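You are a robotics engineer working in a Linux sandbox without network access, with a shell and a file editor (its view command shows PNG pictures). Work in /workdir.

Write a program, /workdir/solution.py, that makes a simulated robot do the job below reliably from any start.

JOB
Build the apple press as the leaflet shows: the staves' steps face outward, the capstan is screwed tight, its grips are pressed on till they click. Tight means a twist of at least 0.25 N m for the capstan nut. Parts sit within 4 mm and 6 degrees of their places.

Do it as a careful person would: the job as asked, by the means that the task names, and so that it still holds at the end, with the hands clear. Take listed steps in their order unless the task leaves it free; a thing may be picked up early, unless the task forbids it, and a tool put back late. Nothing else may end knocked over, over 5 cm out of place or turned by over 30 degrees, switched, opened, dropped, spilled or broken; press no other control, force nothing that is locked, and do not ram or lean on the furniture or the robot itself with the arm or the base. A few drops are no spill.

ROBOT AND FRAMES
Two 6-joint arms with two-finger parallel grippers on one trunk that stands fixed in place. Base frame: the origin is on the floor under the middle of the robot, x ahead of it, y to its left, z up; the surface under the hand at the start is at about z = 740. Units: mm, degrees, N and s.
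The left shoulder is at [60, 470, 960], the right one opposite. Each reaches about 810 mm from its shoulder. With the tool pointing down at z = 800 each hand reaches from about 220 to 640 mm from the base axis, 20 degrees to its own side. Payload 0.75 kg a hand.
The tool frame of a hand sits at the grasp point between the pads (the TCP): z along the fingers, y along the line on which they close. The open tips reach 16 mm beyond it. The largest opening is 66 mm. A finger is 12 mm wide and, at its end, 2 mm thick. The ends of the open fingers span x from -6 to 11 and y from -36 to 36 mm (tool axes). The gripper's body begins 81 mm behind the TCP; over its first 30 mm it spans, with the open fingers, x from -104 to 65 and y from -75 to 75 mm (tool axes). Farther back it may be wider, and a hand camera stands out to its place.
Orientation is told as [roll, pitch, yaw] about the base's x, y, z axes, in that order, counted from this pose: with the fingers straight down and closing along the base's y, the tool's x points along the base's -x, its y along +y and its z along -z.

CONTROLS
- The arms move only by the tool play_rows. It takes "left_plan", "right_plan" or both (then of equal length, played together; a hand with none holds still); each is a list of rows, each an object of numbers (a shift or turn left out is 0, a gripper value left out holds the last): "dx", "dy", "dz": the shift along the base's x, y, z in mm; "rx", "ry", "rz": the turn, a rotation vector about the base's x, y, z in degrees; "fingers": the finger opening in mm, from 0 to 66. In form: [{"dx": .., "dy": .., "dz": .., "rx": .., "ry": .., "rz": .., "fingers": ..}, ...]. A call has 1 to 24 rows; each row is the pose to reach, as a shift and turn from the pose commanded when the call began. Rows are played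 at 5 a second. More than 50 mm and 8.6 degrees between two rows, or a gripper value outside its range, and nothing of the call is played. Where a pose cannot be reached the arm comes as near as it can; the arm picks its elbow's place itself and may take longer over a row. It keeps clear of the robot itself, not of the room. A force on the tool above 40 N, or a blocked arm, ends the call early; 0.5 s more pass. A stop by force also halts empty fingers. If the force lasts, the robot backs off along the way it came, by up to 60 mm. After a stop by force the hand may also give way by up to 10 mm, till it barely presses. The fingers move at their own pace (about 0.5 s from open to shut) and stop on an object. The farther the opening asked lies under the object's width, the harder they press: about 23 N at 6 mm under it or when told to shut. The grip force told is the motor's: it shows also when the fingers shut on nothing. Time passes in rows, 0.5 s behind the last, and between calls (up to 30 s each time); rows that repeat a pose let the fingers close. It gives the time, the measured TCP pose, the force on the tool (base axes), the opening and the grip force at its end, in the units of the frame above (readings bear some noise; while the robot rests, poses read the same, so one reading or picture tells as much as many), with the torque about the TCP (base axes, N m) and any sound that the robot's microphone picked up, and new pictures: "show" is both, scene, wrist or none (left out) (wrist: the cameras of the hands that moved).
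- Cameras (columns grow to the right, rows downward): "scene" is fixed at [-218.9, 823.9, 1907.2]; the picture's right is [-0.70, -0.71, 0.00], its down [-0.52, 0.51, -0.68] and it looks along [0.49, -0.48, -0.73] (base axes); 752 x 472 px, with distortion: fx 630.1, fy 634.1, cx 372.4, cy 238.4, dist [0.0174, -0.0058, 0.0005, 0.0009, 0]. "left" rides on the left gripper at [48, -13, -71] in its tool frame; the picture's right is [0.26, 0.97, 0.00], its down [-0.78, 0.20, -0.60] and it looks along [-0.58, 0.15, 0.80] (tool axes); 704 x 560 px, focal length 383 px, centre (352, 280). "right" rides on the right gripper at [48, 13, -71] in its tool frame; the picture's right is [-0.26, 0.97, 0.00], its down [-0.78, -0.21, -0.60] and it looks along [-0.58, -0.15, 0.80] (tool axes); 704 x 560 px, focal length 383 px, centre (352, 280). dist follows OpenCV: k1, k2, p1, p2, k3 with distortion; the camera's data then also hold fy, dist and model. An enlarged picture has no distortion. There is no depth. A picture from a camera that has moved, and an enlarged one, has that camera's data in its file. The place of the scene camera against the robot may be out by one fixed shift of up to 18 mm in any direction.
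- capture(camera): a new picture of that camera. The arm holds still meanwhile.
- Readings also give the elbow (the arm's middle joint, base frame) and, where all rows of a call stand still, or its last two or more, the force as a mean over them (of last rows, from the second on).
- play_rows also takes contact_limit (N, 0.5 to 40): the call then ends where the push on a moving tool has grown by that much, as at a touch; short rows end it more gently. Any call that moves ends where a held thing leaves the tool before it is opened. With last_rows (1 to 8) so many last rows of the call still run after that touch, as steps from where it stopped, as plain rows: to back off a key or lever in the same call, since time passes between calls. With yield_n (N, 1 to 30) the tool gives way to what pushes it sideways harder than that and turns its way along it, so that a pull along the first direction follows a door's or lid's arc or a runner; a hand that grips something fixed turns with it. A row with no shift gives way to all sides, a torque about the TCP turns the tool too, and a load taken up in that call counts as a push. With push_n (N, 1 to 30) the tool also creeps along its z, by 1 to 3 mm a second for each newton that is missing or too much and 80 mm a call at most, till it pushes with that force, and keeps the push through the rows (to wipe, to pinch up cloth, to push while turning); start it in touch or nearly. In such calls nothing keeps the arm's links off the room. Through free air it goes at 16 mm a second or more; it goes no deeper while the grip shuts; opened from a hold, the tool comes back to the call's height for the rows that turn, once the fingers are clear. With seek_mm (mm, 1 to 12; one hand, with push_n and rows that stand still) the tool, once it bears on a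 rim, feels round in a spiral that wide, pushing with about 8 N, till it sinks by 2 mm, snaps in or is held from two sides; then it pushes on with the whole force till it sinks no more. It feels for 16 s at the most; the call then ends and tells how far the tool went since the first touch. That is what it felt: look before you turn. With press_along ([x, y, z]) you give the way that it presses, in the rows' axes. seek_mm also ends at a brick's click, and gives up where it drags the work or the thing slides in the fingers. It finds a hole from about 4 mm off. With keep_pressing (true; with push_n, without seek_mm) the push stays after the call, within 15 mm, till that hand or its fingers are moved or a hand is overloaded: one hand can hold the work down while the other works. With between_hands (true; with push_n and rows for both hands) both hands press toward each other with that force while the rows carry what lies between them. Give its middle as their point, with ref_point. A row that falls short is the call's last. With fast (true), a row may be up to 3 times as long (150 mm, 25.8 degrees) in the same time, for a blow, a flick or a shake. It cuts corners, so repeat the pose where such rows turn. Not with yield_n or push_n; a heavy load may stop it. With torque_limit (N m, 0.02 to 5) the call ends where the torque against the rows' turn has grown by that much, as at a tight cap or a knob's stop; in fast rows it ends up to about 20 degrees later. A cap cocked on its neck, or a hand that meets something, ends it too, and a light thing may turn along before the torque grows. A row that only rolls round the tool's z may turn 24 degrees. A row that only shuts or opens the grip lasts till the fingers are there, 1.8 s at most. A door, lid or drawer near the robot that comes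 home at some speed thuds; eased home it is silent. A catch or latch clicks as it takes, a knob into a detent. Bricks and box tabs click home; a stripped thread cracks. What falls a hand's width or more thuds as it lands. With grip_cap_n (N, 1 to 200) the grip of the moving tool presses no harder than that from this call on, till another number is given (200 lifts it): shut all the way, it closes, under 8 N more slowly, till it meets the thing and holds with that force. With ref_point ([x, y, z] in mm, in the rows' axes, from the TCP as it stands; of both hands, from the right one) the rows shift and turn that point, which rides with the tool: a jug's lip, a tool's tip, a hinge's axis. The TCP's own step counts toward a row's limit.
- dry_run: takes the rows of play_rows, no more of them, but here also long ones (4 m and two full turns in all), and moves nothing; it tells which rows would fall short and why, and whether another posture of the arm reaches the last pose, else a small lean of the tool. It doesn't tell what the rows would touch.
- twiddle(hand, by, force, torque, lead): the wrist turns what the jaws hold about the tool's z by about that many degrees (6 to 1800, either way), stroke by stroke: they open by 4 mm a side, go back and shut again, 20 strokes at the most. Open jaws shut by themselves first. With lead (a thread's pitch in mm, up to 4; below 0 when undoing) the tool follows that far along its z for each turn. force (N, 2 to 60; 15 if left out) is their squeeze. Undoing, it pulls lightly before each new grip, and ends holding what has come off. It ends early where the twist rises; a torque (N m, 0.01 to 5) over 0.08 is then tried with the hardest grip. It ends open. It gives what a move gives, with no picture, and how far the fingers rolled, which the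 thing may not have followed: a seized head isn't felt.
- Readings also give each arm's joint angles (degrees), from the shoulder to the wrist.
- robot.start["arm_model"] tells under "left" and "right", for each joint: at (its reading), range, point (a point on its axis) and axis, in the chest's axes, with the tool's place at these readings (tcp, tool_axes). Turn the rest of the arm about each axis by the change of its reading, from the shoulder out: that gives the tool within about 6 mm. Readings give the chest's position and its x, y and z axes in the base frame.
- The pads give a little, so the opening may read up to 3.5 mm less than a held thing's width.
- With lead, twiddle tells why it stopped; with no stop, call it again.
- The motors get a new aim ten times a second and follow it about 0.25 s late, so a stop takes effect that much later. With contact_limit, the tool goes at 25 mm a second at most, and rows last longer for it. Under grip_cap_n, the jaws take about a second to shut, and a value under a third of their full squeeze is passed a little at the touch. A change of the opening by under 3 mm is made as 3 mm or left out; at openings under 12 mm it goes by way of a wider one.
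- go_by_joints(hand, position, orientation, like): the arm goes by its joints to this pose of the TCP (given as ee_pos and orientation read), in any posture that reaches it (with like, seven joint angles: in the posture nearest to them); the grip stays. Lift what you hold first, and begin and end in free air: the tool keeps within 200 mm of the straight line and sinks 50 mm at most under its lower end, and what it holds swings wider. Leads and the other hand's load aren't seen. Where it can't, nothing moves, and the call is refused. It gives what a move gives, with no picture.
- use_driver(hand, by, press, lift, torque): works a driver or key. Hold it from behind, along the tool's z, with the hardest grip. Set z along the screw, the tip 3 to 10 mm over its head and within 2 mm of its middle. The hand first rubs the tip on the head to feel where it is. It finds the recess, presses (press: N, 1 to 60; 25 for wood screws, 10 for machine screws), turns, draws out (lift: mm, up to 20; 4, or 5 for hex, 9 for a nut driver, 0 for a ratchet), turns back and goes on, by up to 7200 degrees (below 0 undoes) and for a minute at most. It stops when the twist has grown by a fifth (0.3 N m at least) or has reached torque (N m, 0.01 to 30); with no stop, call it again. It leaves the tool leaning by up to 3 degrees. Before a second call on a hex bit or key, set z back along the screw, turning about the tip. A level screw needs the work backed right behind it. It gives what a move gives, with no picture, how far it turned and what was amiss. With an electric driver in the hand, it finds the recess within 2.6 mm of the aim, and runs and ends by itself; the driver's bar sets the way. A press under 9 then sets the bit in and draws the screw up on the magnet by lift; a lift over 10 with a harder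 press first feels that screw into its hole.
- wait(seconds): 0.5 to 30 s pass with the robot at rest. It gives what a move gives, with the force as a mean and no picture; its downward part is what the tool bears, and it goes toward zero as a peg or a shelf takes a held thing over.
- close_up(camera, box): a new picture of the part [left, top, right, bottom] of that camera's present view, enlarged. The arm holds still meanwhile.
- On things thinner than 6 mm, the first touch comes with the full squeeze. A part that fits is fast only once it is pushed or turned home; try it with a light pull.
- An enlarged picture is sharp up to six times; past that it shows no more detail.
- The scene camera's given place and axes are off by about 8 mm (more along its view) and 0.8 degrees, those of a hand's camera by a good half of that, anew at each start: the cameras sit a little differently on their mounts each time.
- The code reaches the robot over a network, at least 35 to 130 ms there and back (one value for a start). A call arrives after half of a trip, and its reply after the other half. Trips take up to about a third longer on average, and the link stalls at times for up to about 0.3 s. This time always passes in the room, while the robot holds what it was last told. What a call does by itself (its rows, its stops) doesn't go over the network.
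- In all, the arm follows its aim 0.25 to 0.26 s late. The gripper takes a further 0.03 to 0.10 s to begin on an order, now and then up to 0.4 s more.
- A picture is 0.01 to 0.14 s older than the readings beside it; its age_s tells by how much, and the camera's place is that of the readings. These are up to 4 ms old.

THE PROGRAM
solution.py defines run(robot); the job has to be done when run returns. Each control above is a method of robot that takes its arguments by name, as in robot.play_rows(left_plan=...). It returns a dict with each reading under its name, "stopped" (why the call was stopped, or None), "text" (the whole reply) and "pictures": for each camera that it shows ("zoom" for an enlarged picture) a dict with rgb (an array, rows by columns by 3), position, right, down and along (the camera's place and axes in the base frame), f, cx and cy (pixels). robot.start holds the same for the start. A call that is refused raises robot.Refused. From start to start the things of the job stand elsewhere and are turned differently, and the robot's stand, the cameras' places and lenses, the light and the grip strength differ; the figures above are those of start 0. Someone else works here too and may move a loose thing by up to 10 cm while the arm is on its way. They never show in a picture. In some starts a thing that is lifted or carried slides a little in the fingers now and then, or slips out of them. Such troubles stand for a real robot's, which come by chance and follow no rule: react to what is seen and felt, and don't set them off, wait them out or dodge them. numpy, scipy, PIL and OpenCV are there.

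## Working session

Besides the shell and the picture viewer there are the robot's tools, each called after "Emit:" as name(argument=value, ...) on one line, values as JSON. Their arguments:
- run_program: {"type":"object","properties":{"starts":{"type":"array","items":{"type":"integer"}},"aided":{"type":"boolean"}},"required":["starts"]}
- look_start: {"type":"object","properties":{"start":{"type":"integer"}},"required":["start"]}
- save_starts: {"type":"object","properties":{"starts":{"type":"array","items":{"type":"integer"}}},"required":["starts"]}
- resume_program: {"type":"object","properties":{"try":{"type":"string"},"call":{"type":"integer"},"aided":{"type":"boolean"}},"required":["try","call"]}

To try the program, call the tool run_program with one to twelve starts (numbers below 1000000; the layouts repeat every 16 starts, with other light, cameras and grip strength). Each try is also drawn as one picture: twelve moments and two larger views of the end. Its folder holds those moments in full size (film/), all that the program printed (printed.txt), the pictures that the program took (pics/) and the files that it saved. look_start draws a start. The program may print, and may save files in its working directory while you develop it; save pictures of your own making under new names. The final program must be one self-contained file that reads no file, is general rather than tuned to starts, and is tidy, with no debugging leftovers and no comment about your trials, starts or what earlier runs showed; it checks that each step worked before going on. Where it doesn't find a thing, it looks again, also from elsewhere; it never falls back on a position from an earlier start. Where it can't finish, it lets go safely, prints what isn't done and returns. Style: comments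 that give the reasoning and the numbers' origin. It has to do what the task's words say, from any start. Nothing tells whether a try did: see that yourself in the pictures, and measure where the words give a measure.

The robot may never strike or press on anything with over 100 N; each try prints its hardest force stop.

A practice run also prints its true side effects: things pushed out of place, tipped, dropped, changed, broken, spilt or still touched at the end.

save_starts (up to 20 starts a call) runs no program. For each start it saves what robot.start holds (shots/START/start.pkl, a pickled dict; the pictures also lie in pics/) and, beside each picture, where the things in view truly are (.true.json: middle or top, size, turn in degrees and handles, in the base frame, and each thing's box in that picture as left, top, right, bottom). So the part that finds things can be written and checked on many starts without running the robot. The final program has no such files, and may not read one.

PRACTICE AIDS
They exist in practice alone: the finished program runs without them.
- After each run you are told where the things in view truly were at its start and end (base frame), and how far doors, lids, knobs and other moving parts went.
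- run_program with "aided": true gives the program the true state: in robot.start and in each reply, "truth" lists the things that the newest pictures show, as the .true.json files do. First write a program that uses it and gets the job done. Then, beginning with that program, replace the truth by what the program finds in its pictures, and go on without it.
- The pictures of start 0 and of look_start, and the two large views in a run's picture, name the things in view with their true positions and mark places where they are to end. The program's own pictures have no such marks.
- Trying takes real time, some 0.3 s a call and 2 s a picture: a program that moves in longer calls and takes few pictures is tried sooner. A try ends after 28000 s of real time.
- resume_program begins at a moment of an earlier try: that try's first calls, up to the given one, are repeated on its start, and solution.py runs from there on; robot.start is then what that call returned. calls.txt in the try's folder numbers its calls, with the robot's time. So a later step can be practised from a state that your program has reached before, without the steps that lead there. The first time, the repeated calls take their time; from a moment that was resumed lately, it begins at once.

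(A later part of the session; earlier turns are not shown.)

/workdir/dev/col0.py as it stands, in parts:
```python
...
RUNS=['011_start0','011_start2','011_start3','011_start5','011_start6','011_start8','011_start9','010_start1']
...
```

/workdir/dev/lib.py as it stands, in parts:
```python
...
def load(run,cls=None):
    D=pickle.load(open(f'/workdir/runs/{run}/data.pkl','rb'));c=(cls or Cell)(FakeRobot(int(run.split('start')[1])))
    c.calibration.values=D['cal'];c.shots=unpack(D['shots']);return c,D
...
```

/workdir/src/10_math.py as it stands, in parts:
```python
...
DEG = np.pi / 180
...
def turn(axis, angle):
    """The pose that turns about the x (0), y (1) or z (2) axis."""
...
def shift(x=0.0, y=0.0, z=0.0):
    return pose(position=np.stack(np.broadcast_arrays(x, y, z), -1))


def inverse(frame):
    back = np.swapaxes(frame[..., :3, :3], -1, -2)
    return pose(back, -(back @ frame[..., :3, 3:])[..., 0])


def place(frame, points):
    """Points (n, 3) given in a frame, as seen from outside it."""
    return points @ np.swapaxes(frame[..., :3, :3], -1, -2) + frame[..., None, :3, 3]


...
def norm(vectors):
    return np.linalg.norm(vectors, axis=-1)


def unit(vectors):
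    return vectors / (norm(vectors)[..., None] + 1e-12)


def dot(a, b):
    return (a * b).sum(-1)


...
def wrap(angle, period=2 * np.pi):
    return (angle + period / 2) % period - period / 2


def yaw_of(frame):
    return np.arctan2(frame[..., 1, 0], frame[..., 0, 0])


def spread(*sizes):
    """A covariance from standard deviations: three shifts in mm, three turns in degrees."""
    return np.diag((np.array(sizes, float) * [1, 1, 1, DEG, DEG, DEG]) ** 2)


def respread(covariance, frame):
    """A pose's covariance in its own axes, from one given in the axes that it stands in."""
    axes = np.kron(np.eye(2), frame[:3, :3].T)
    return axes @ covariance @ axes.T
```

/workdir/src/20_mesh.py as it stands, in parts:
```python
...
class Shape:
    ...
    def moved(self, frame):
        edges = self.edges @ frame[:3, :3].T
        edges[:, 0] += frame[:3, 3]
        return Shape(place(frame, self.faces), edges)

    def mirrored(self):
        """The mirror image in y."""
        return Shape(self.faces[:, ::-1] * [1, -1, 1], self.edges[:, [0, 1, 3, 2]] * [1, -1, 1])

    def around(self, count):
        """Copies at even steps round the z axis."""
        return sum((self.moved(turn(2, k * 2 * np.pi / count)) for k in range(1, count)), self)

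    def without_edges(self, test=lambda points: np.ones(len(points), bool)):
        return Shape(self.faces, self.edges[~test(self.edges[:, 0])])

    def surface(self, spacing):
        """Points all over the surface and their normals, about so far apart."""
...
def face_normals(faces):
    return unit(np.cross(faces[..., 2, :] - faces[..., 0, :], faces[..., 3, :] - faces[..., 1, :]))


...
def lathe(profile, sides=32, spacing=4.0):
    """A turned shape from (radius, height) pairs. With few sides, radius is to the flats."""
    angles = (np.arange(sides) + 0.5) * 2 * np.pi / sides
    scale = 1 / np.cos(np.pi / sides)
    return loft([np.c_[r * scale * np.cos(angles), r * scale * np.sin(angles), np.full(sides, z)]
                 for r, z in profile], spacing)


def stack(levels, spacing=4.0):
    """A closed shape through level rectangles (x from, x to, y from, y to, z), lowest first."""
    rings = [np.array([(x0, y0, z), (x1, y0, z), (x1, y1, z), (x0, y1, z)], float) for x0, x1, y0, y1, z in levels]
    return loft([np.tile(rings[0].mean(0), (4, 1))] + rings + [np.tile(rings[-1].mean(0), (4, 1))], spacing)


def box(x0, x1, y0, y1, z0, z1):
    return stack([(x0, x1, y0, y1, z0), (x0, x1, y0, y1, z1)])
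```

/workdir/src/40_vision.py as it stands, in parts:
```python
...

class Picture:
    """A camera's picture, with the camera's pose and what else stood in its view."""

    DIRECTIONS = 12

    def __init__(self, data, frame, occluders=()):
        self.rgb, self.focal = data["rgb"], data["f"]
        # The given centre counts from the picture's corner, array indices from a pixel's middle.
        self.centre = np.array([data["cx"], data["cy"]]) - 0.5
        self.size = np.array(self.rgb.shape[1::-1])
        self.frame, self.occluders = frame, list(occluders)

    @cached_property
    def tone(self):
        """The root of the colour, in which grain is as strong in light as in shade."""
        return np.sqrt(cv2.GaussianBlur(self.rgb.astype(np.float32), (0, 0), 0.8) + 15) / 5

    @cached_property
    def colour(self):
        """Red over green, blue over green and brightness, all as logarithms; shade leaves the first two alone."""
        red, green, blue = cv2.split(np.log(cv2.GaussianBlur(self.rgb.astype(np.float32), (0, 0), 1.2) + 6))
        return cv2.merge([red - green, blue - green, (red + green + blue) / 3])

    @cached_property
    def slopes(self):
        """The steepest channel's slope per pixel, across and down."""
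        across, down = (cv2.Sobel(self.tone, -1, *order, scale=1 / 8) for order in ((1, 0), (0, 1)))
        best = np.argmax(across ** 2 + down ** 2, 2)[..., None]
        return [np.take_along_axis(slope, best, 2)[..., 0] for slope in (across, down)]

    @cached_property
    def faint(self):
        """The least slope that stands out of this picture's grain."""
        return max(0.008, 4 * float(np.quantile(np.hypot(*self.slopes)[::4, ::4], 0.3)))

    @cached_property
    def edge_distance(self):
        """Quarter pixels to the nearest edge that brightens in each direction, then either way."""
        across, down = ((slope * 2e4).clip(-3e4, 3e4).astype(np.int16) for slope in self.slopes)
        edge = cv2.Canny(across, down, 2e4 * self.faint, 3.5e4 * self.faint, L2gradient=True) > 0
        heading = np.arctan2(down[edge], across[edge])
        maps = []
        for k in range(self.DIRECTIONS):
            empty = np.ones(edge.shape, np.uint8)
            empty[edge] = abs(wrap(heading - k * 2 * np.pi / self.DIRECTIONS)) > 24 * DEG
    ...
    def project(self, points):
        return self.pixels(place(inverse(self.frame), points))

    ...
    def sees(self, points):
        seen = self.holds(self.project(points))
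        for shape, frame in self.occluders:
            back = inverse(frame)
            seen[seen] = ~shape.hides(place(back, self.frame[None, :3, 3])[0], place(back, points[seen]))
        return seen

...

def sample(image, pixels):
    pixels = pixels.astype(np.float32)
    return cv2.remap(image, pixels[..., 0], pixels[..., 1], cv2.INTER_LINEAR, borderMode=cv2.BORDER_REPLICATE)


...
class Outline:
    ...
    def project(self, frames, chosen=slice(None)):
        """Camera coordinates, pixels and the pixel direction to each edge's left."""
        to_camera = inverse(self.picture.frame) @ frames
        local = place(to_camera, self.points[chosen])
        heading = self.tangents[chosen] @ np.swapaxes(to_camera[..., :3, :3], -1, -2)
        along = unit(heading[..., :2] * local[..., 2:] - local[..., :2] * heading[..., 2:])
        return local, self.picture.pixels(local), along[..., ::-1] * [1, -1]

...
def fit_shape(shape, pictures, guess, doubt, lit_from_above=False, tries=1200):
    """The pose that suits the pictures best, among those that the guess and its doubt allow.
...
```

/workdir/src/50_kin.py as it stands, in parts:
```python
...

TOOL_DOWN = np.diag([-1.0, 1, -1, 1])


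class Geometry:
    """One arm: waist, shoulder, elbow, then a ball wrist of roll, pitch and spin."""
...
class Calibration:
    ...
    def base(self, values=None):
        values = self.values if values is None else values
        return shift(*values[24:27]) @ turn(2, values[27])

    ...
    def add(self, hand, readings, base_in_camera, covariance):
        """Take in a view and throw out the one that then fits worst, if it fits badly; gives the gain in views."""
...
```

View /workdir/tmp/m.png

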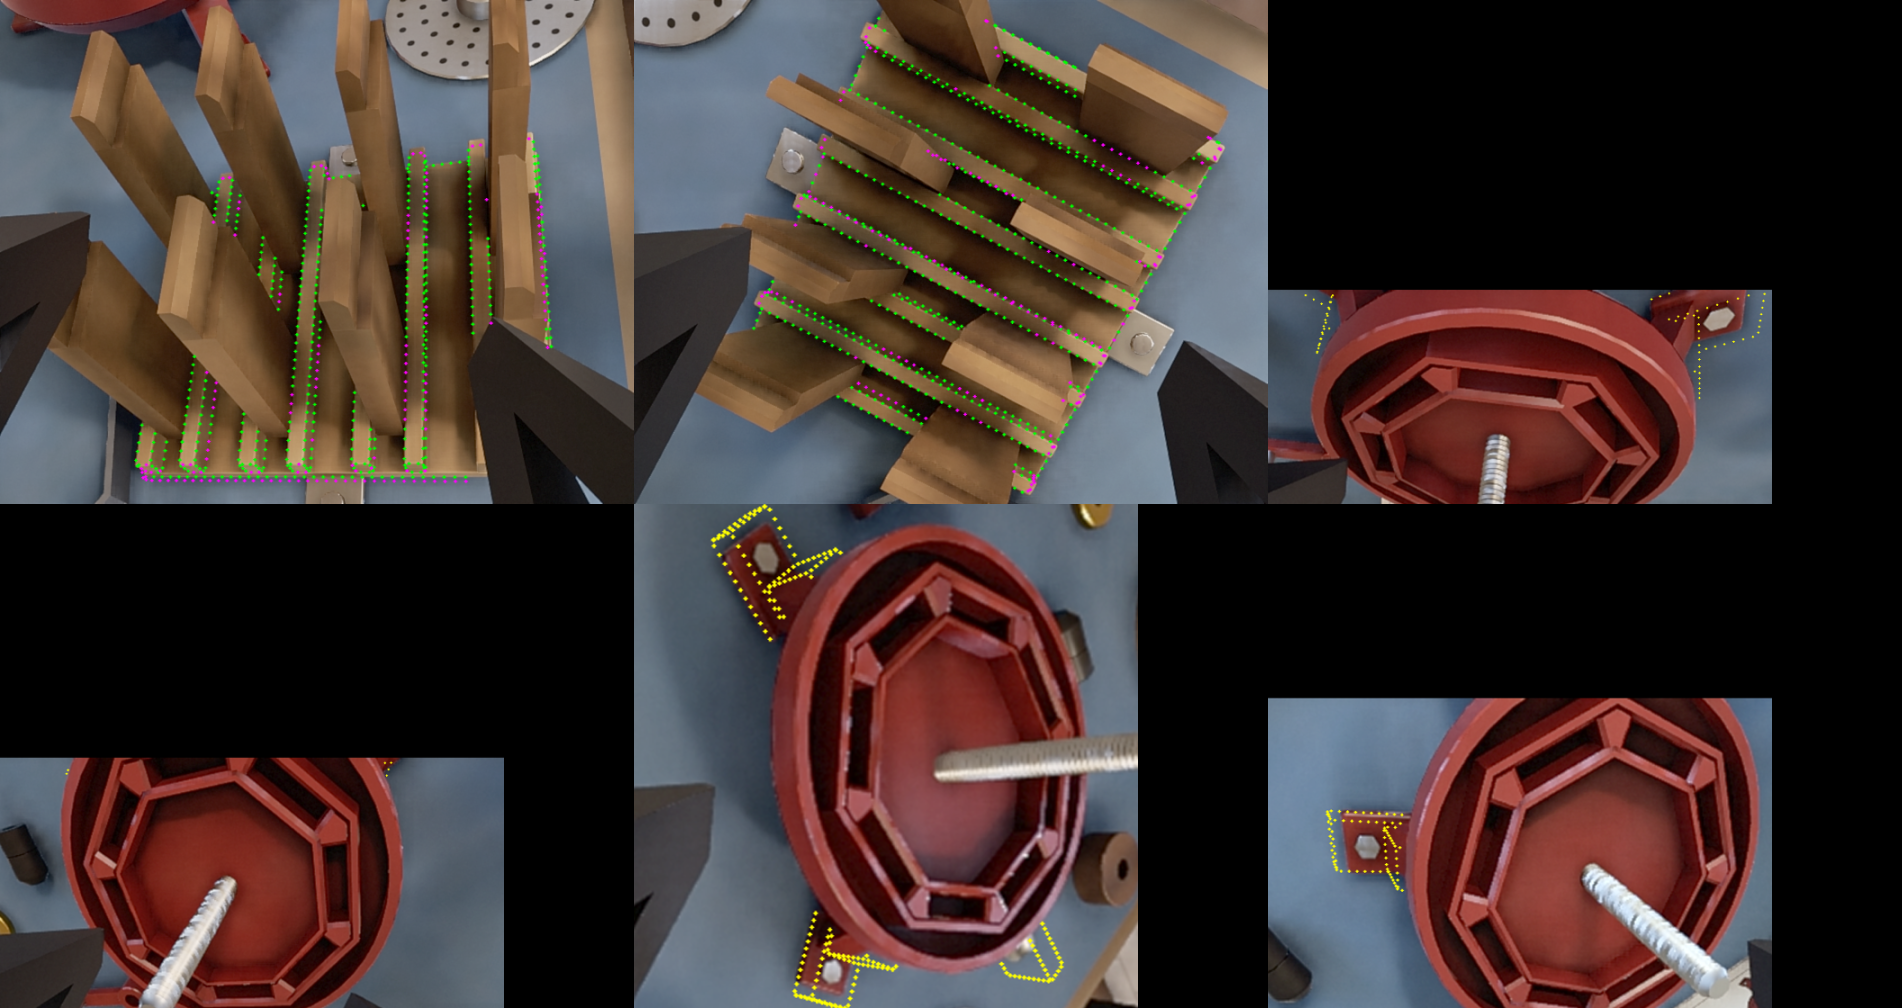

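```bash
cd /workdir; cat > src/30_models.py <<'E'


# ---------------------------------------------------------------- the things of the job
# Sizes were measured by laying these shapes over enlarged pictures. Each part's origin
# is the middle of its underside as it sits in the finished press.

BOWL_FLOOR = 50.5  # above the table
SPINDLE_TOP = 122.0  # this and the next above the bowl's floor
SLOT_TOP = 20.0
SLOT_RADIUS = 65.9
STAVE_STEP, STAVE_TOP = 89.0, 105.0
BAR_TOP, PIN_TOP, PIN_RADIUS = 17.8, 34.0, 62.0  # on the capstan nut


def disc(radius, height, bevel=0.8, bore=7.6):
    """Profile of a ring with bevelled outer edges."""
    return [(bore, 0), (radius - bevel, 0), (radius, bevel), (radius, height - bevel),
            (radius - bevel, height), (bore, height), (bore, 0)]


def base_shape():
    """The press base, from the floor of its bowl: a rim, two eight-sided walls with the slots between, the spindle."""
    def in_corner(points):
        bearing = wrap(np.arctan2(points[:, 1], points[:, 0]), 45 * DEG)
        return (abs(np.sin(bearing)) * norm(points[:, :2]) > 17) & (abs(norm(points[:, :2]) - 69) < 9)

    bowl = lathe([(0, -8), (98.6, -8), (98.6, 17), (97.6, 18), (91.6, 18), (91.6, 0), (0, 0)], 64, 12)
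    outer = lathe([(77, 0), (77, SLOT_TOP), (73.6, SLOT_TOP), (71.8, 18), (71.8, 0)], 8, 7)
    inner = lathe([(60, 0), (60, 18), (58.4, SLOT_TOP), (55.8, SLOT_TOP), (55.8, 0)], 8, 7)
    spindle = lathe([(6.9, 0), (6.9, SPINDLE_TOP - 4), (5.3, SPINDLE_TOP), (0, SPINDLE_TOP)], 32, 7)
    foot = box(60, 122, -12, 12, -BOWL_FLOOR, -38) + box(60, 97, -9, 9, -38, -8)
    spout = box(-136, -95, -7, 7, -35, 0)
    return ((bowl + outer + inner).without_edges(lambda points: in_corner(points) | (points[:, 2] < 16))
            + spindle + (foot.around(3) + spout).without_edges())


def rack_shape():
    """A plate with four grooves along y, and two tabs that bolt it down."""
    groove = box(6.6, 13.5, -73, 73, 6, 19).around(2)
    plate = box(-85, 85, -75, 75, 0, 6) + box(-13, 13, -101, 101, 0, 5).without_edges()
    return sum((groove.moved(shift(x)) for x in (-69, -23, 23, 69)), plate)


def stave_shape():
    """A stave; its step faces along x."""
    return stack([(-5.5, outside, -20, 20, height) for outside, height in
                  ((5.5, 0), (5.5, STAVE_STEP), (1.5, STAVE_STEP), (1.5, 101), (-1.5, STAVE_TOP))], 3.0)


def nut_shape():
    """The capstan nut; its bar lies along x."""
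    pin = lathe([(3.9, BAR_TOP), (3.9, PIN_TOP - 0.8), (3.1, PIN_TOP), (0, PIN_TOP)], 24, 2.0).moved(shift(PIN_RADIUS))
    bar = box(10, 73, -8.3, 8.3, 10, BAR_TOP).without_edges(lambda points: points[:, 0] < 16)
    return lathe(disc(14.7, 22, 0.5, 7.4)) + (bar + pin).around(2)


def grip_shape():
    """A grip with its hole down and its tapered, closed end up."""
    return (lathe([(4.2, 0), (11.6, 0), (12.8, 30), (12.5, 33), (7, 40), (0, 40)], 32, 2.0)
            + lathe([(0, 20), (4.2, 20), (4.2, 0), (4.6, 0)], 24))


def finger_shape():
    """The finger on the tool's +y side with the jaws shut, in tool axes."""
    return stack([(-19, 19, 8, 24, -81), (-20, 20, 7, 24, -66), (-25, 27, 5.5, 25, -59), (-24.5, 29.5, 4.5, 25, -50),
                  (-20, 19.5, 4, 21.5, -36), (-5, 7.5, 0, 2.3, 16)])


def palm_shape(hand):
    """The rest of a hand: the jaws' rail, the motor and wrist, the camera, and the box on its back."""
    lens = box(-9, 9, -9, 9, -19, -1).moved(camera_mount(hand))
    back = box(-23, 23, -22, 22, -13, 13).moved(shift(-81, 0, -118) @ turn(1, 25 * DEG))
    return (box(-20, 20, -75, 75, -102, -79) + box(-28, 28, -28, 28, -215, -102) + lens + back
            + box(-60, -28, -20, 20, -140, -118) + box(20, 52, -18, 18, -100, -84))


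def camera_mount(hand):
    """The camera's stated place: 50 mm off the tool's axis, 14.8 degrees round it, tipped in by 36.6."""
    return (turn(2, (-14.8 if hand == "left" else 14.8) * DEG) @ shift(50, 0, -71)
            @ turn(1, -36.6 * DEG) @ turn(2, 90 * DEG))


BASE, RACK = base_shape(), rack_shape()
RACK_PLACES = np.array([shift(x, y, 6) for x in (-69, -23, 23, 69) for y in (-40, 40)])
FINGERS = (finger_shape(), finger_shape().mirrored())
E
cat > src/35_kinds.py <<'E'


# ---------------------------------------------------------------- kinds of parts

TOOL_DOWN = np.diag([-1.0, 1, -1, 1])
ROUND = 24  # a round part counts as having this many like sides
MAP_STEP = 3.0


class Kind:
    """A kind of part: how it looks, how it may lie and where it may be pinched.

    A pinch is (x, y, z) of the point between the pads, the bearing in degrees of the line
    on which they close, counted from y, and the part's width there.
    """

    def __init__(self, name, shape, paint, sides, mass=0.0, pinches=(), lean=70, rests=(np.eye(4),)):
        self.name, self.shape, self.paint, self.sides, self.mass = name, shape, paint, sides, mass
        self.pinches, self.lean, self.rests = pinches, lean, rests
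        self.likes = turn(2, np.arange(sides) * 2 * np.pi / sides)
        self.points, self.normals = shape.surface(5.0)

    @cached_property
    def footprints(self):
        """Per way of lying, the height of its upper side and its pattern from above at each yaw."""
        result = []
        for rest in self.rests:
            upper = place(rest, self.points[self.normals @ rest[2, :3] > 0.5])
            period = 2 * np.pi / self.sides if rest[2, 2] > 0.9 else 2 * np.pi
            yaws = np.arange(0, period, 8 / self.shape.radius if period > 0.3 else 1)
            result.append((np.median(upper[:, 2]), [(frame, self.pattern(frame)) for frame in turn(2, yaws) @ rest]))
        return result

    def pattern(self, frame):
        """A filter that gives the mean over the part, less half the mean over a band around it."""
        half = int(self.shape.radius / MAP_STEP) + 5
        fine = np.zeros((4 * (2 * half + 1),) * 2, np.uint8)
        for face in place(frame, self.shape.faces)[..., 1::-1]:
            cv2.fillConvexPoly(fine, np.round(4 * (face / MAP_STEP + half) + 1.5).astype(np.int32), 1)
        distance = cv2.distanceTransform(1 - fine, cv2.DIST_L2, 3) * MAP_STEP / 4
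        inside, band = distance == 0, (distance > 4) & (distance < 11)
        return 16 * cv2.resize(inside / inside.sum() - 0.5 * band / band.sum(), None, fx=0.25, fy=0.25,
                               interpolation=cv2.INTER_AREA)


def lying(height, middle, tip=90):
    """A part tipped over about y, with a point of its axis at a height above the origin."""
    return shift(z=height) @ turn(1, tip * DEG) @ shift(z=-middle)


STRAINER = Kind("strainer plate", lathe([(7.6, 0), (53, 0), (53, 2), (14.2, 2)] + disc(14.2, 14, 0.4)[3:]),
                "steel", ROUND, 0.05, [(0, 0, 9, 0, 28.4)])
BOARD = Kind("pressing board", lathe(disc(53, 16)[:5] + [(20, 16)] + disc(20, 28)[3:]),
             "pale wood", ROUND, 0.1, [(0, 0, 23, 0, 40)])
SPACER = Kind("spacer block", lathe(disc(26, 26)), "dark wood", ROUND, 0.04, [(0, 0, 14, 0, 52)])
COLLAR = Kind("thrust collar", lathe(disc(19, 9)), "brass", ROUND, 0.04, [(0, 0, 6, 0, 38)])
STAVE = Kind("stave", stave_shape(), "dark wood", 1, 0.03,
             [(-2, y, 96, bearing, 7) for y in (-11, 0, 11) for bearing in (90, 270)]
             + [(0, y, 80, bearing, 11) for y in (-11, 0, 11) for bearing in (90, 270)]
             + [(x, 0, z, bearing, 40) for x, z in ((-2, 96), (0, 80)) for bearing in (0, 180)])
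HOOP = Kind("basket hoop", lathe([(69.3, 0), (72.5, 0), (72.5, 16), (69.3, 16), (68.3, 15), (68.3, 1), (69.3, 0)], 8),
            "iron", 8, 0.08, [(70.4, y, 12, bearing, 4.2) for y in (-14, 0, 14) for bearing in (90, 270)])
NUT = Kind("capstan nut", nut_shape(), "red", 2, 0.08, [(0, 0, 14, 0, 29.4)])
GRIP = Kind("capstan grip", grip_shape(), "black", ROUND, 0.015, [(0, 0, 22, 0, 25)], 110, [lying(12.4, 20, 88)])
FULL_RACK = Kind("stave rack", sum((STAVE.shape.moved(frame) for frame in RACK_PLACES), RACK), "any wood", 1)
KINDS = {kind.name: kind for kind in (STRAINER, BOARD, SPACER, COLLAR, STAVE, HOOP, NUT, GRIP, FULL_RACK)}
E
python3 - <<'E'
s=open('src/50_kin.py').read()
s=s.replace("TOOL_DOWN = np.diag([-1.0, 1, -1, 1])\n\n\n","")
open('src/50_kin.py','w').write(s)
s=open('src/40_vision.py').read()
s=s.replace('''class Picture:
''','''# Each paint's colour less the table's, which takes out the light and the camera's cast, and
# how widely it scatters: red over green, blue over green, brightness.
PAINTS = {"table": ((0, 0, -0.2), (0.06, 0.06, 0.45)),
          "steel": ((0.27, -0.25, 0.35), (0.07, 0.08, 0.4)),
          "iron": ((0.22, -0.15, -0.2), (0.055, 0.07, 0.4)),
          "black": ((0.33, -0.27, -1.35), (0.11, 0.11, 0.42)),
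          "pale wood": ((0.51, -0.62, 0.05), (0.09, 0.11, 0.4)),
          "dark wood": ((0.61, -0.6, -0.55), (0.12, 0.15, 0.5)),
          "any wood": ((0.56, -0.66, -0.5), (0.14, 0.17, 0.8)),
          "brass": ((0.52, -1.15, -0.1), (0.15, 0.24, 0.7)),
          "red": ((1.25, -0.38, -0.6), (0.24, 0.14, 0.6))}


class Picture:
''')
s=s.replace('''    @cached_property
    def slopes(self):''','''    @cached_property
    def table_colour(self):
        """The table is the one blue thing in view."""
        colours = self.colour[::4, ::4].reshape(-1, 3)
        colours = colours[colours[:, 2] > 3.9]
        blueness = colours[:, 1] - colours[:, 0]
        return np.median(colours[blueness > np.quantile(blueness, 0.95) - 0.15], 0)

    def painted(self, paint, pixels):
        """How well the colour at these pixels suits a paint, from 0 to 1."""
        middle, scatter = PAINTS[paint]
        return np.clip(2.8 - norm((sample(self.colour, pixels) - self.table_colour - middle) / scatter), 0, 1)

    def uncovered(self):
        """A mask of the pixels that lie well clear of all occluders."""
        mask = np.ones(self.size[::-1], np.uint8)
        for shape, frame in self.occluders:
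            local = place(inverse(self.frame) @ frame, shape.faces)
            facing = (dot(face_normals(local), local[:, 0]) < 0) & (local[..., 2].min(1) > 1)
            for face in self.pixels(local[facing]).clip(-2e4, 2e4).round().astype(np.int32):
                cv2.fillConvexPoly(mask, face, 0)
        return cv2.erode(mask, np.ones((7, 7), np.uint8), borderValue=0)

    @cached_property
    def slopes(self):''')
s=s.replace('''def sample(image, pixels):
    pixels = pixels.astype(np.float32)
''','''def sample(image, pixels):
    """An image's values at a two-dimensional array of pixels."""
    pixels = pixels.astype(np.float32)
''')
open('src/40_vision.py','w').write(s)
E
cat > src/45_search.py <<'E'


# ---------------------------------------------------------------- finding things by their paint

def level_grid(low, high, height, step=MAP_STEP):
    x, y = np.meshgrid(np.arange(low[0], high[0], step), np.arange(low[1], high[1], step), indexing="ij")
    return np.stack([x, y, np.full(x.shape, height)], -1)


def paint_map(pictures, paint, grid):
    """Per picture and point of a grid, whether it has the paint there, and how good its view is."""
    for picture in pictures:
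        pixels, rays = picture.project(grid), picture.frame[:3, 3] - grid
        view = sample(picture.uncovered(), pixels) * unit(rays)[..., 2] ** 2 * (400 / norm(rays)) ** 2
        yield picture.painted(paint, pixels), view


def paint_share(kind, picture, frame):
    """The share of a part's visible surface that has its paint, and the share of its near side that is visible."""
    points = place(frame, kind.points)
    eye = picture.frame[:3, 3]
    facing = dot(kind.normals @ frame[:3, :3].T, unit(eye - points))
    points, facing = points[facing > 0.2], facing[facing > 0.2]
    seen = picture.sees(points)
    if not seen.any():
        return 0.0, 0.0
    painted = picture.painted(kind.paint, picture.project(points[seen])[None])[0]
    return np.average(painted, weights=facing[seen]), facing[seen].sum() / facing.sum()


def candidates(kind, pictures, low, high, table, count):
    """The poses on the table, likeliest first, at which the pictures show a patch of a kind's paint and outline."""
    found = []
    for level, patterns in kind.footprints:
        grid = level_grid(low, high, table + level)
        painted, view = map(np.array, zip(*paint_map(pictures, kind.paint, grid)))
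        evidence = ((2 * painted - 1) * view).sum(0) / (view.sum(0) + 0.05)
        scores = np.array([cv2.filter2D(evidence, -1, pattern, borderType=cv2.BORDER_CONSTANT) for _, pattern in patterns])
        best = scores.max(0)
        for _ in range(count):
            cell = np.unravel_index(best.argmax(), best.shape)
            found.append((best[cell], shift(*grid[cell][:2], table) @ patterns[scores[:, cell[0], cell[1]].argmax()][0]))
            best[norm(grid - grid[cell]) < max(0.5 * kind.shape.radius, 20)] = 0
    return [(score, frame) for score, frame in sorted(found, key=lambda item: -item[0]) if score > 0.35]


def resting_doubt(kind, frame, sideways, yaw):
    """The doubt of a part that rests on something level; an upright round one has no yaw to find."""
    spins = kind.sides == ROUND and abs(frame[2, 2]) > 0.9
    return respread(spread(sideways, sideways, 1.5, 0.4, 0.4, 0.1 if spins else yaw), frame)


def reversed_pose(kind, frame):
    """The same place with the part turned end for end about the vertical."""
    middle = place(frame, kind.shape.middle[None])[0]
    return shift(*middle) @ turn(2, np.pi) @ shift(*-middle) @ frame


def measure(kind, pictures, frame, sideways, yaw, count=2):
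    """A resting part's fit in the few pictures that show it best, tried both ways round where that matters."""
    middle = place(frame, kind.shape.middle[None])[0]
    pictures = sorted(pictures, key=lambda picture: -paint_share(kind, picture, frame)[1]
                      / norm(picture.frame[:3, 3] - middle))[:count]
    guesses = [frame] if kind.sides > 1 and abs(frame[2, 2]) > 0.9 else [frame, reversed_pose(kind, frame)]
    fits = [fit_shape(kind.shape, pictures, guess, resting_doubt(kind, guess, sideways, yaw)) for guess in guesses]
    fit = max(fits, key=lambda fit: fit.share)
    fit.paint = paint_share(kind, pictures[0], fit.frame)[0]
    fit.shares = [f.share for f in fits]
    return fit
E
cat > dev/d0.py <<'E'
from col0 import *
_,GT=pickle.load(open('tmp/col.pkl','rb'));ims=[]
for r in RUNS:
    c,D=load(r);P=[c.picture(*s) for s in c.shots];t=time.time();print(r)
    for p in P: p.occluders+=[(BASE,c.base)]
    low,high=c.base[:2,3]+[-235,-660],c.base[:2,3]+[300,500]
    for kind,n in ((FULL_RACK,1),(BOARD,1),(STRAINER,1),(HOOP,1),(NUT,1),(SPACER,2),(COLLAR,1),(GRIP,2)):
        out=[];add=[]
        for k,(sc,T) in enumerate(candidates(kind,P,low,high,c.table,n+2)):
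            f=measure(kind,P,T,4,5);d=[norm(place(g,kind.shape.middle[None])-place(f.frame,kind.shape.middle[None]))[0] for nm,g in GT[r] if nm==kind.name]
            out.append('%.2f e%s p%.2f d%.0f/%.0f'%(sc,'/'.join('%.2f'%s for s in f.shares),f.paint,min(d+[999]),norm(f.frame[:3,3]-T[:3,3]))+(' yaw%.0f'%(yaw_of(f.frame)/DEG) if kind is FULL_RACK else ''))
            if k<n: add.append((kind.shape,f.frame))
        for p in P: p.occluders+=add
        print('  ',kind.name[-6:],' | '.join(out))
    print('  %.1fs'%(time.time()-t))
E
python3 dev/d0.py
```

```text
011_start0
   e rack 0.86 e0.56/0.64 p0.88 d999/3 yaw179 | 0.40 e0.40/0.36 p0.70 d999/16 yaw179
    board 1.01 e0.49 p0.79 d6/2
    plate 0.94 e0.69 p0.95 d1/3 | 0.66 e0.21 p0.90 d438/0 | 0.61 e0.20 p0.88 d471/4
   t hoop 1.07 e0.67 p0.93 d5/2
   an nut 0.95 e0.56 p0.72 d1/4 | 0.45 e0.22 p0.43 d57/16 | 0.36 e0.31 p0.59 d23/14
    block 1.26 e0.69 p0.88 d1/3 | 1.21 e0.73 p0.85 d0/2
   collar 1.26 e0.68 p0.95 d0/1
   n grip 0.95 e0.64/0.46 p0.84 d1/4 | 0.70 e0.66/0.45 p0.89 d297/1 | 0.35 e0.03/0.00 p0.00 d458/2
  8.3s
011_start2
   e rack 1.01 e0.57/0.68 p0.89 d999/4 yaw180 | 0.45 e0.51/0.42 p0.61 d999/18 yaw180 | 0.38 e0.54/0.46 p0.76 d999/17 yaw180
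    board 1.04 e0.74 p0.80 d1/3
    plate 1.39 e0.80 p0.95 d1/2 | 0.59 e0.24 p0.98 d445/13 | 0.50 e0.19 p0.88 d442/8
   t hoop 0.96 e0.65 p0.70 d2/4
   an nut 1.09 e0.62 p0.77 d3/3 | 0.48 e0.30 p0.67 d19/17 | 0.48 e0.25 p0.64 d21/18
    block 1.29 e0.65 p0.98 d0/1 | 1.24 e0.72 p0.93 d1/1
   collar 1.07 e0.70 p0.95 d0/2
   n grip 0.89 e0.53/0.62 p0.83 d406/39 | 0.73 e0.55/0.41 p0.83 d1/4 | 0.41 e0.26/0.17 p0.27 d267/12
  8.6s
011_start3
   e rack 0.78 e0.56/0.68 p0.74 d999/2 yaw-180 | 0.42 e0.48/0.43 p0.60 d999/17 yaw-180
    board 1.05 e0.63 p0.80 d2/2
    plate 1.29 e0.76 p0.96 d1/2 | 0.64 e0.19 p0.88 d538/10 | 0.60 e0.17 p0.94 d504/9
   t hoop 1.13 e0.63 p0.94 d0/2
   an nut 0.81 e0.52 p0.52 d3/2 | 0.39 e0.30 p0.40 d28/12 | 0.39 e0.26 p0.50 d21/17
    block 1.32 e0.69 p0.97 d0/2 | 1.32 e0.65 p0.95 d1/2
   collar 1.14 e0.79 p0.86 d1/2
   n grip 0.69 e0.65/0.34 p0.79 d1/2 | 0.35 e0.45/0.51 p0.28 d162/40
  6.6s
011_start5
   e rack 1.02 e0.51/0.60 p0.79 d999/1 yaw-179 | 0.44 e0.38/0.48 p0.65 d999/19 yaw-179 | 0.39 e0.46/0.38 p0.70 d999/17 yaw-179
    board 1.06 e0.80 p0.80 d1/2
    plate 1.38 e0.77 p0.97 d0/2 | 0.66 e0.20 p0.96 d404/1 | 0.64 e0.20 p0.71 d415/15
   t hoop 1.19 e0.62 p0.83 d1/1
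   an nut 1.16 e0.68 p0.82 d1/0 | 0.52 e0.24 p0.67 d22/16 | 0.51 e0.29 p0.65 d22/16
    block 1.24 e0.76 p0.82 d0/3 | 1.21 e0.77 p0.79 d0/2
   collar 1.16 e0.79 p0.92 d1/2
   n grip 0.94 e0.47/0.67 p0.84 d337/40 | 0.74 e0.73/0.53 p0.67 d1/3 | 0.64 e0.27/0.29 p0.94 d620/40 | 0.62 e0.28/0.24 p0.94 d605/7
  8.0s
011_start6
   e rack 0.94 e0.51/0.61 p0.91 d999/2 yaw180 | 0.41 e0.38/0.34 p0.62 d999/20 yaw179
    board 1.06 e0.82 p0.82 d1/3
    plate 1.13 e0.78 p0.97 d0/1 | 0.69 e0.21 p0.96 d407/6 | 0.60 e0.16 p0.95 d473/10
   t hoop 1.14 e0.63 p0.95 d0/3
   an nut 1.16 e0.66 p0.81 d0/2 | 0.57 e0.28 p0.67 d21/15 | 0.50 e0.28 p0.65 d22/17
    block 1.26 e0.79 p0.92 d0/2 | 1.23 e0.76 p0.89 d0/2
   collar 1.12 e0.73 p0.80 d1/3
   n grip 0.99 e0.62/0.71 p0.62 d1/33 | 0.68 e0.65/0.43 p0.69 d368/4 | 0.35 e0.40/0.37 p0.00 d168/4
  7.4s
011_start8
   e rack 0.94 e0.57/0.70 p0.91 d999/4 yaw-179 | 0.45 e0.43/0.37 p0.72 d999/19 yaw-179
    board 1.11 e0.65 p0.82 d0/4
    plate 1.36 e0.70 p0.94 d0/1 | 0.62 e0.18 p0.58 d434/14 | 0.62 e0.15 p0.93 d420/16
   t hoop 1.20 e0.70 p0.96 d1/2
   an nut 1.01 e0.60 p0.79 d2/3 | 0.49 e0.31 p0.80 d16/22 | 0.46 e0.18 p0.54 d53/15
    block 1.23 e0.71 p0.98 d3/2 | 1.00 e0.71 p0.86 d1/3 | 0.44 e0.20 p0.70 d19/2
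   collar 1.22 e0.74 p0.96 d0/1
   n grip 0.99 e0.37/0.62 p0.85 d256/38 | 0.93 e0.47/0.38 p0.90 d1/4
  7.2s
011_start9
   e rack 1.07 e0.50/0.58 p0.90 d999/4 yaw180 | 0.43 e0.41/0.36 p0.69 d999/18 yaw180 | 0.42 e0.44/0.55 p0.76 d999/19 yaw180
    board 1.06 e0.70 p0.82 d1/3
    plate 1.40 e0.73 p0.98 d2/2 | 0.71 e0.14 p1.00 d363/9 | 0.69 e0.15 p0.84 d348/12
   t hoop 1.16 e0.67 p0.82 d0/2
   an nut 1.13 e0.57 p0.77 d1/3 | 0.56 e0.29 p0.63 d22/17 | 0.49 e0.25 p0.54 d38/2
    block 1.32 e0.66 p0.87 d0/1 | 1.24 e0.66 p0.99 d1/2 | 0.41 e0.42 p0.46 d388/10
   collar 0.46 e0.57 p0.18 d2/4
   n grip 1.00 e0.57/0.42 p0.78 d281/5 | 0.84 e0.48/0.64 p0.74 d0/41 | 0.39 e0.30/0.27 p0.00 d348/7 | 0.36 e0.38/0.30 p0.00 d246/2
  9.9s
010_start1
   e rack 0.84 e0.64/0.74 p0.66 d999/1 yaw-179 | 0.37 e0.50/0.56 p0.62 d999/17 yaw-179
    board 1.06 e0.71 p0.76 d1/2
    plate 1.39 e0.65 p0.98 d2/1 | 0.72 e0.20 p0.96 d509/6 | 0.59 e0.30 p0.94 d501/15
   t hoop 1.00 e0.70 p0.89 d0/2
   an nut 1.07 e0.60 p0.80 d1/2 | 0.47 e0.23 p0.66 d29/10 | 0.47 e0.28 p0.67 d19/20
    block 1.26 e0.70 p0.83 d1/0 | 1.19 e0.55 p0.93 d3/1 | 0.38 e0.09 p0.70 d518/1
   collar 1.23 e0.72 p0.91 d0/2
   n grip 0.84 e0.71/0.50 p0.80 d0/1 | 0.69 e0.53/0.66 p0.59 d172/37
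  7.5s
```

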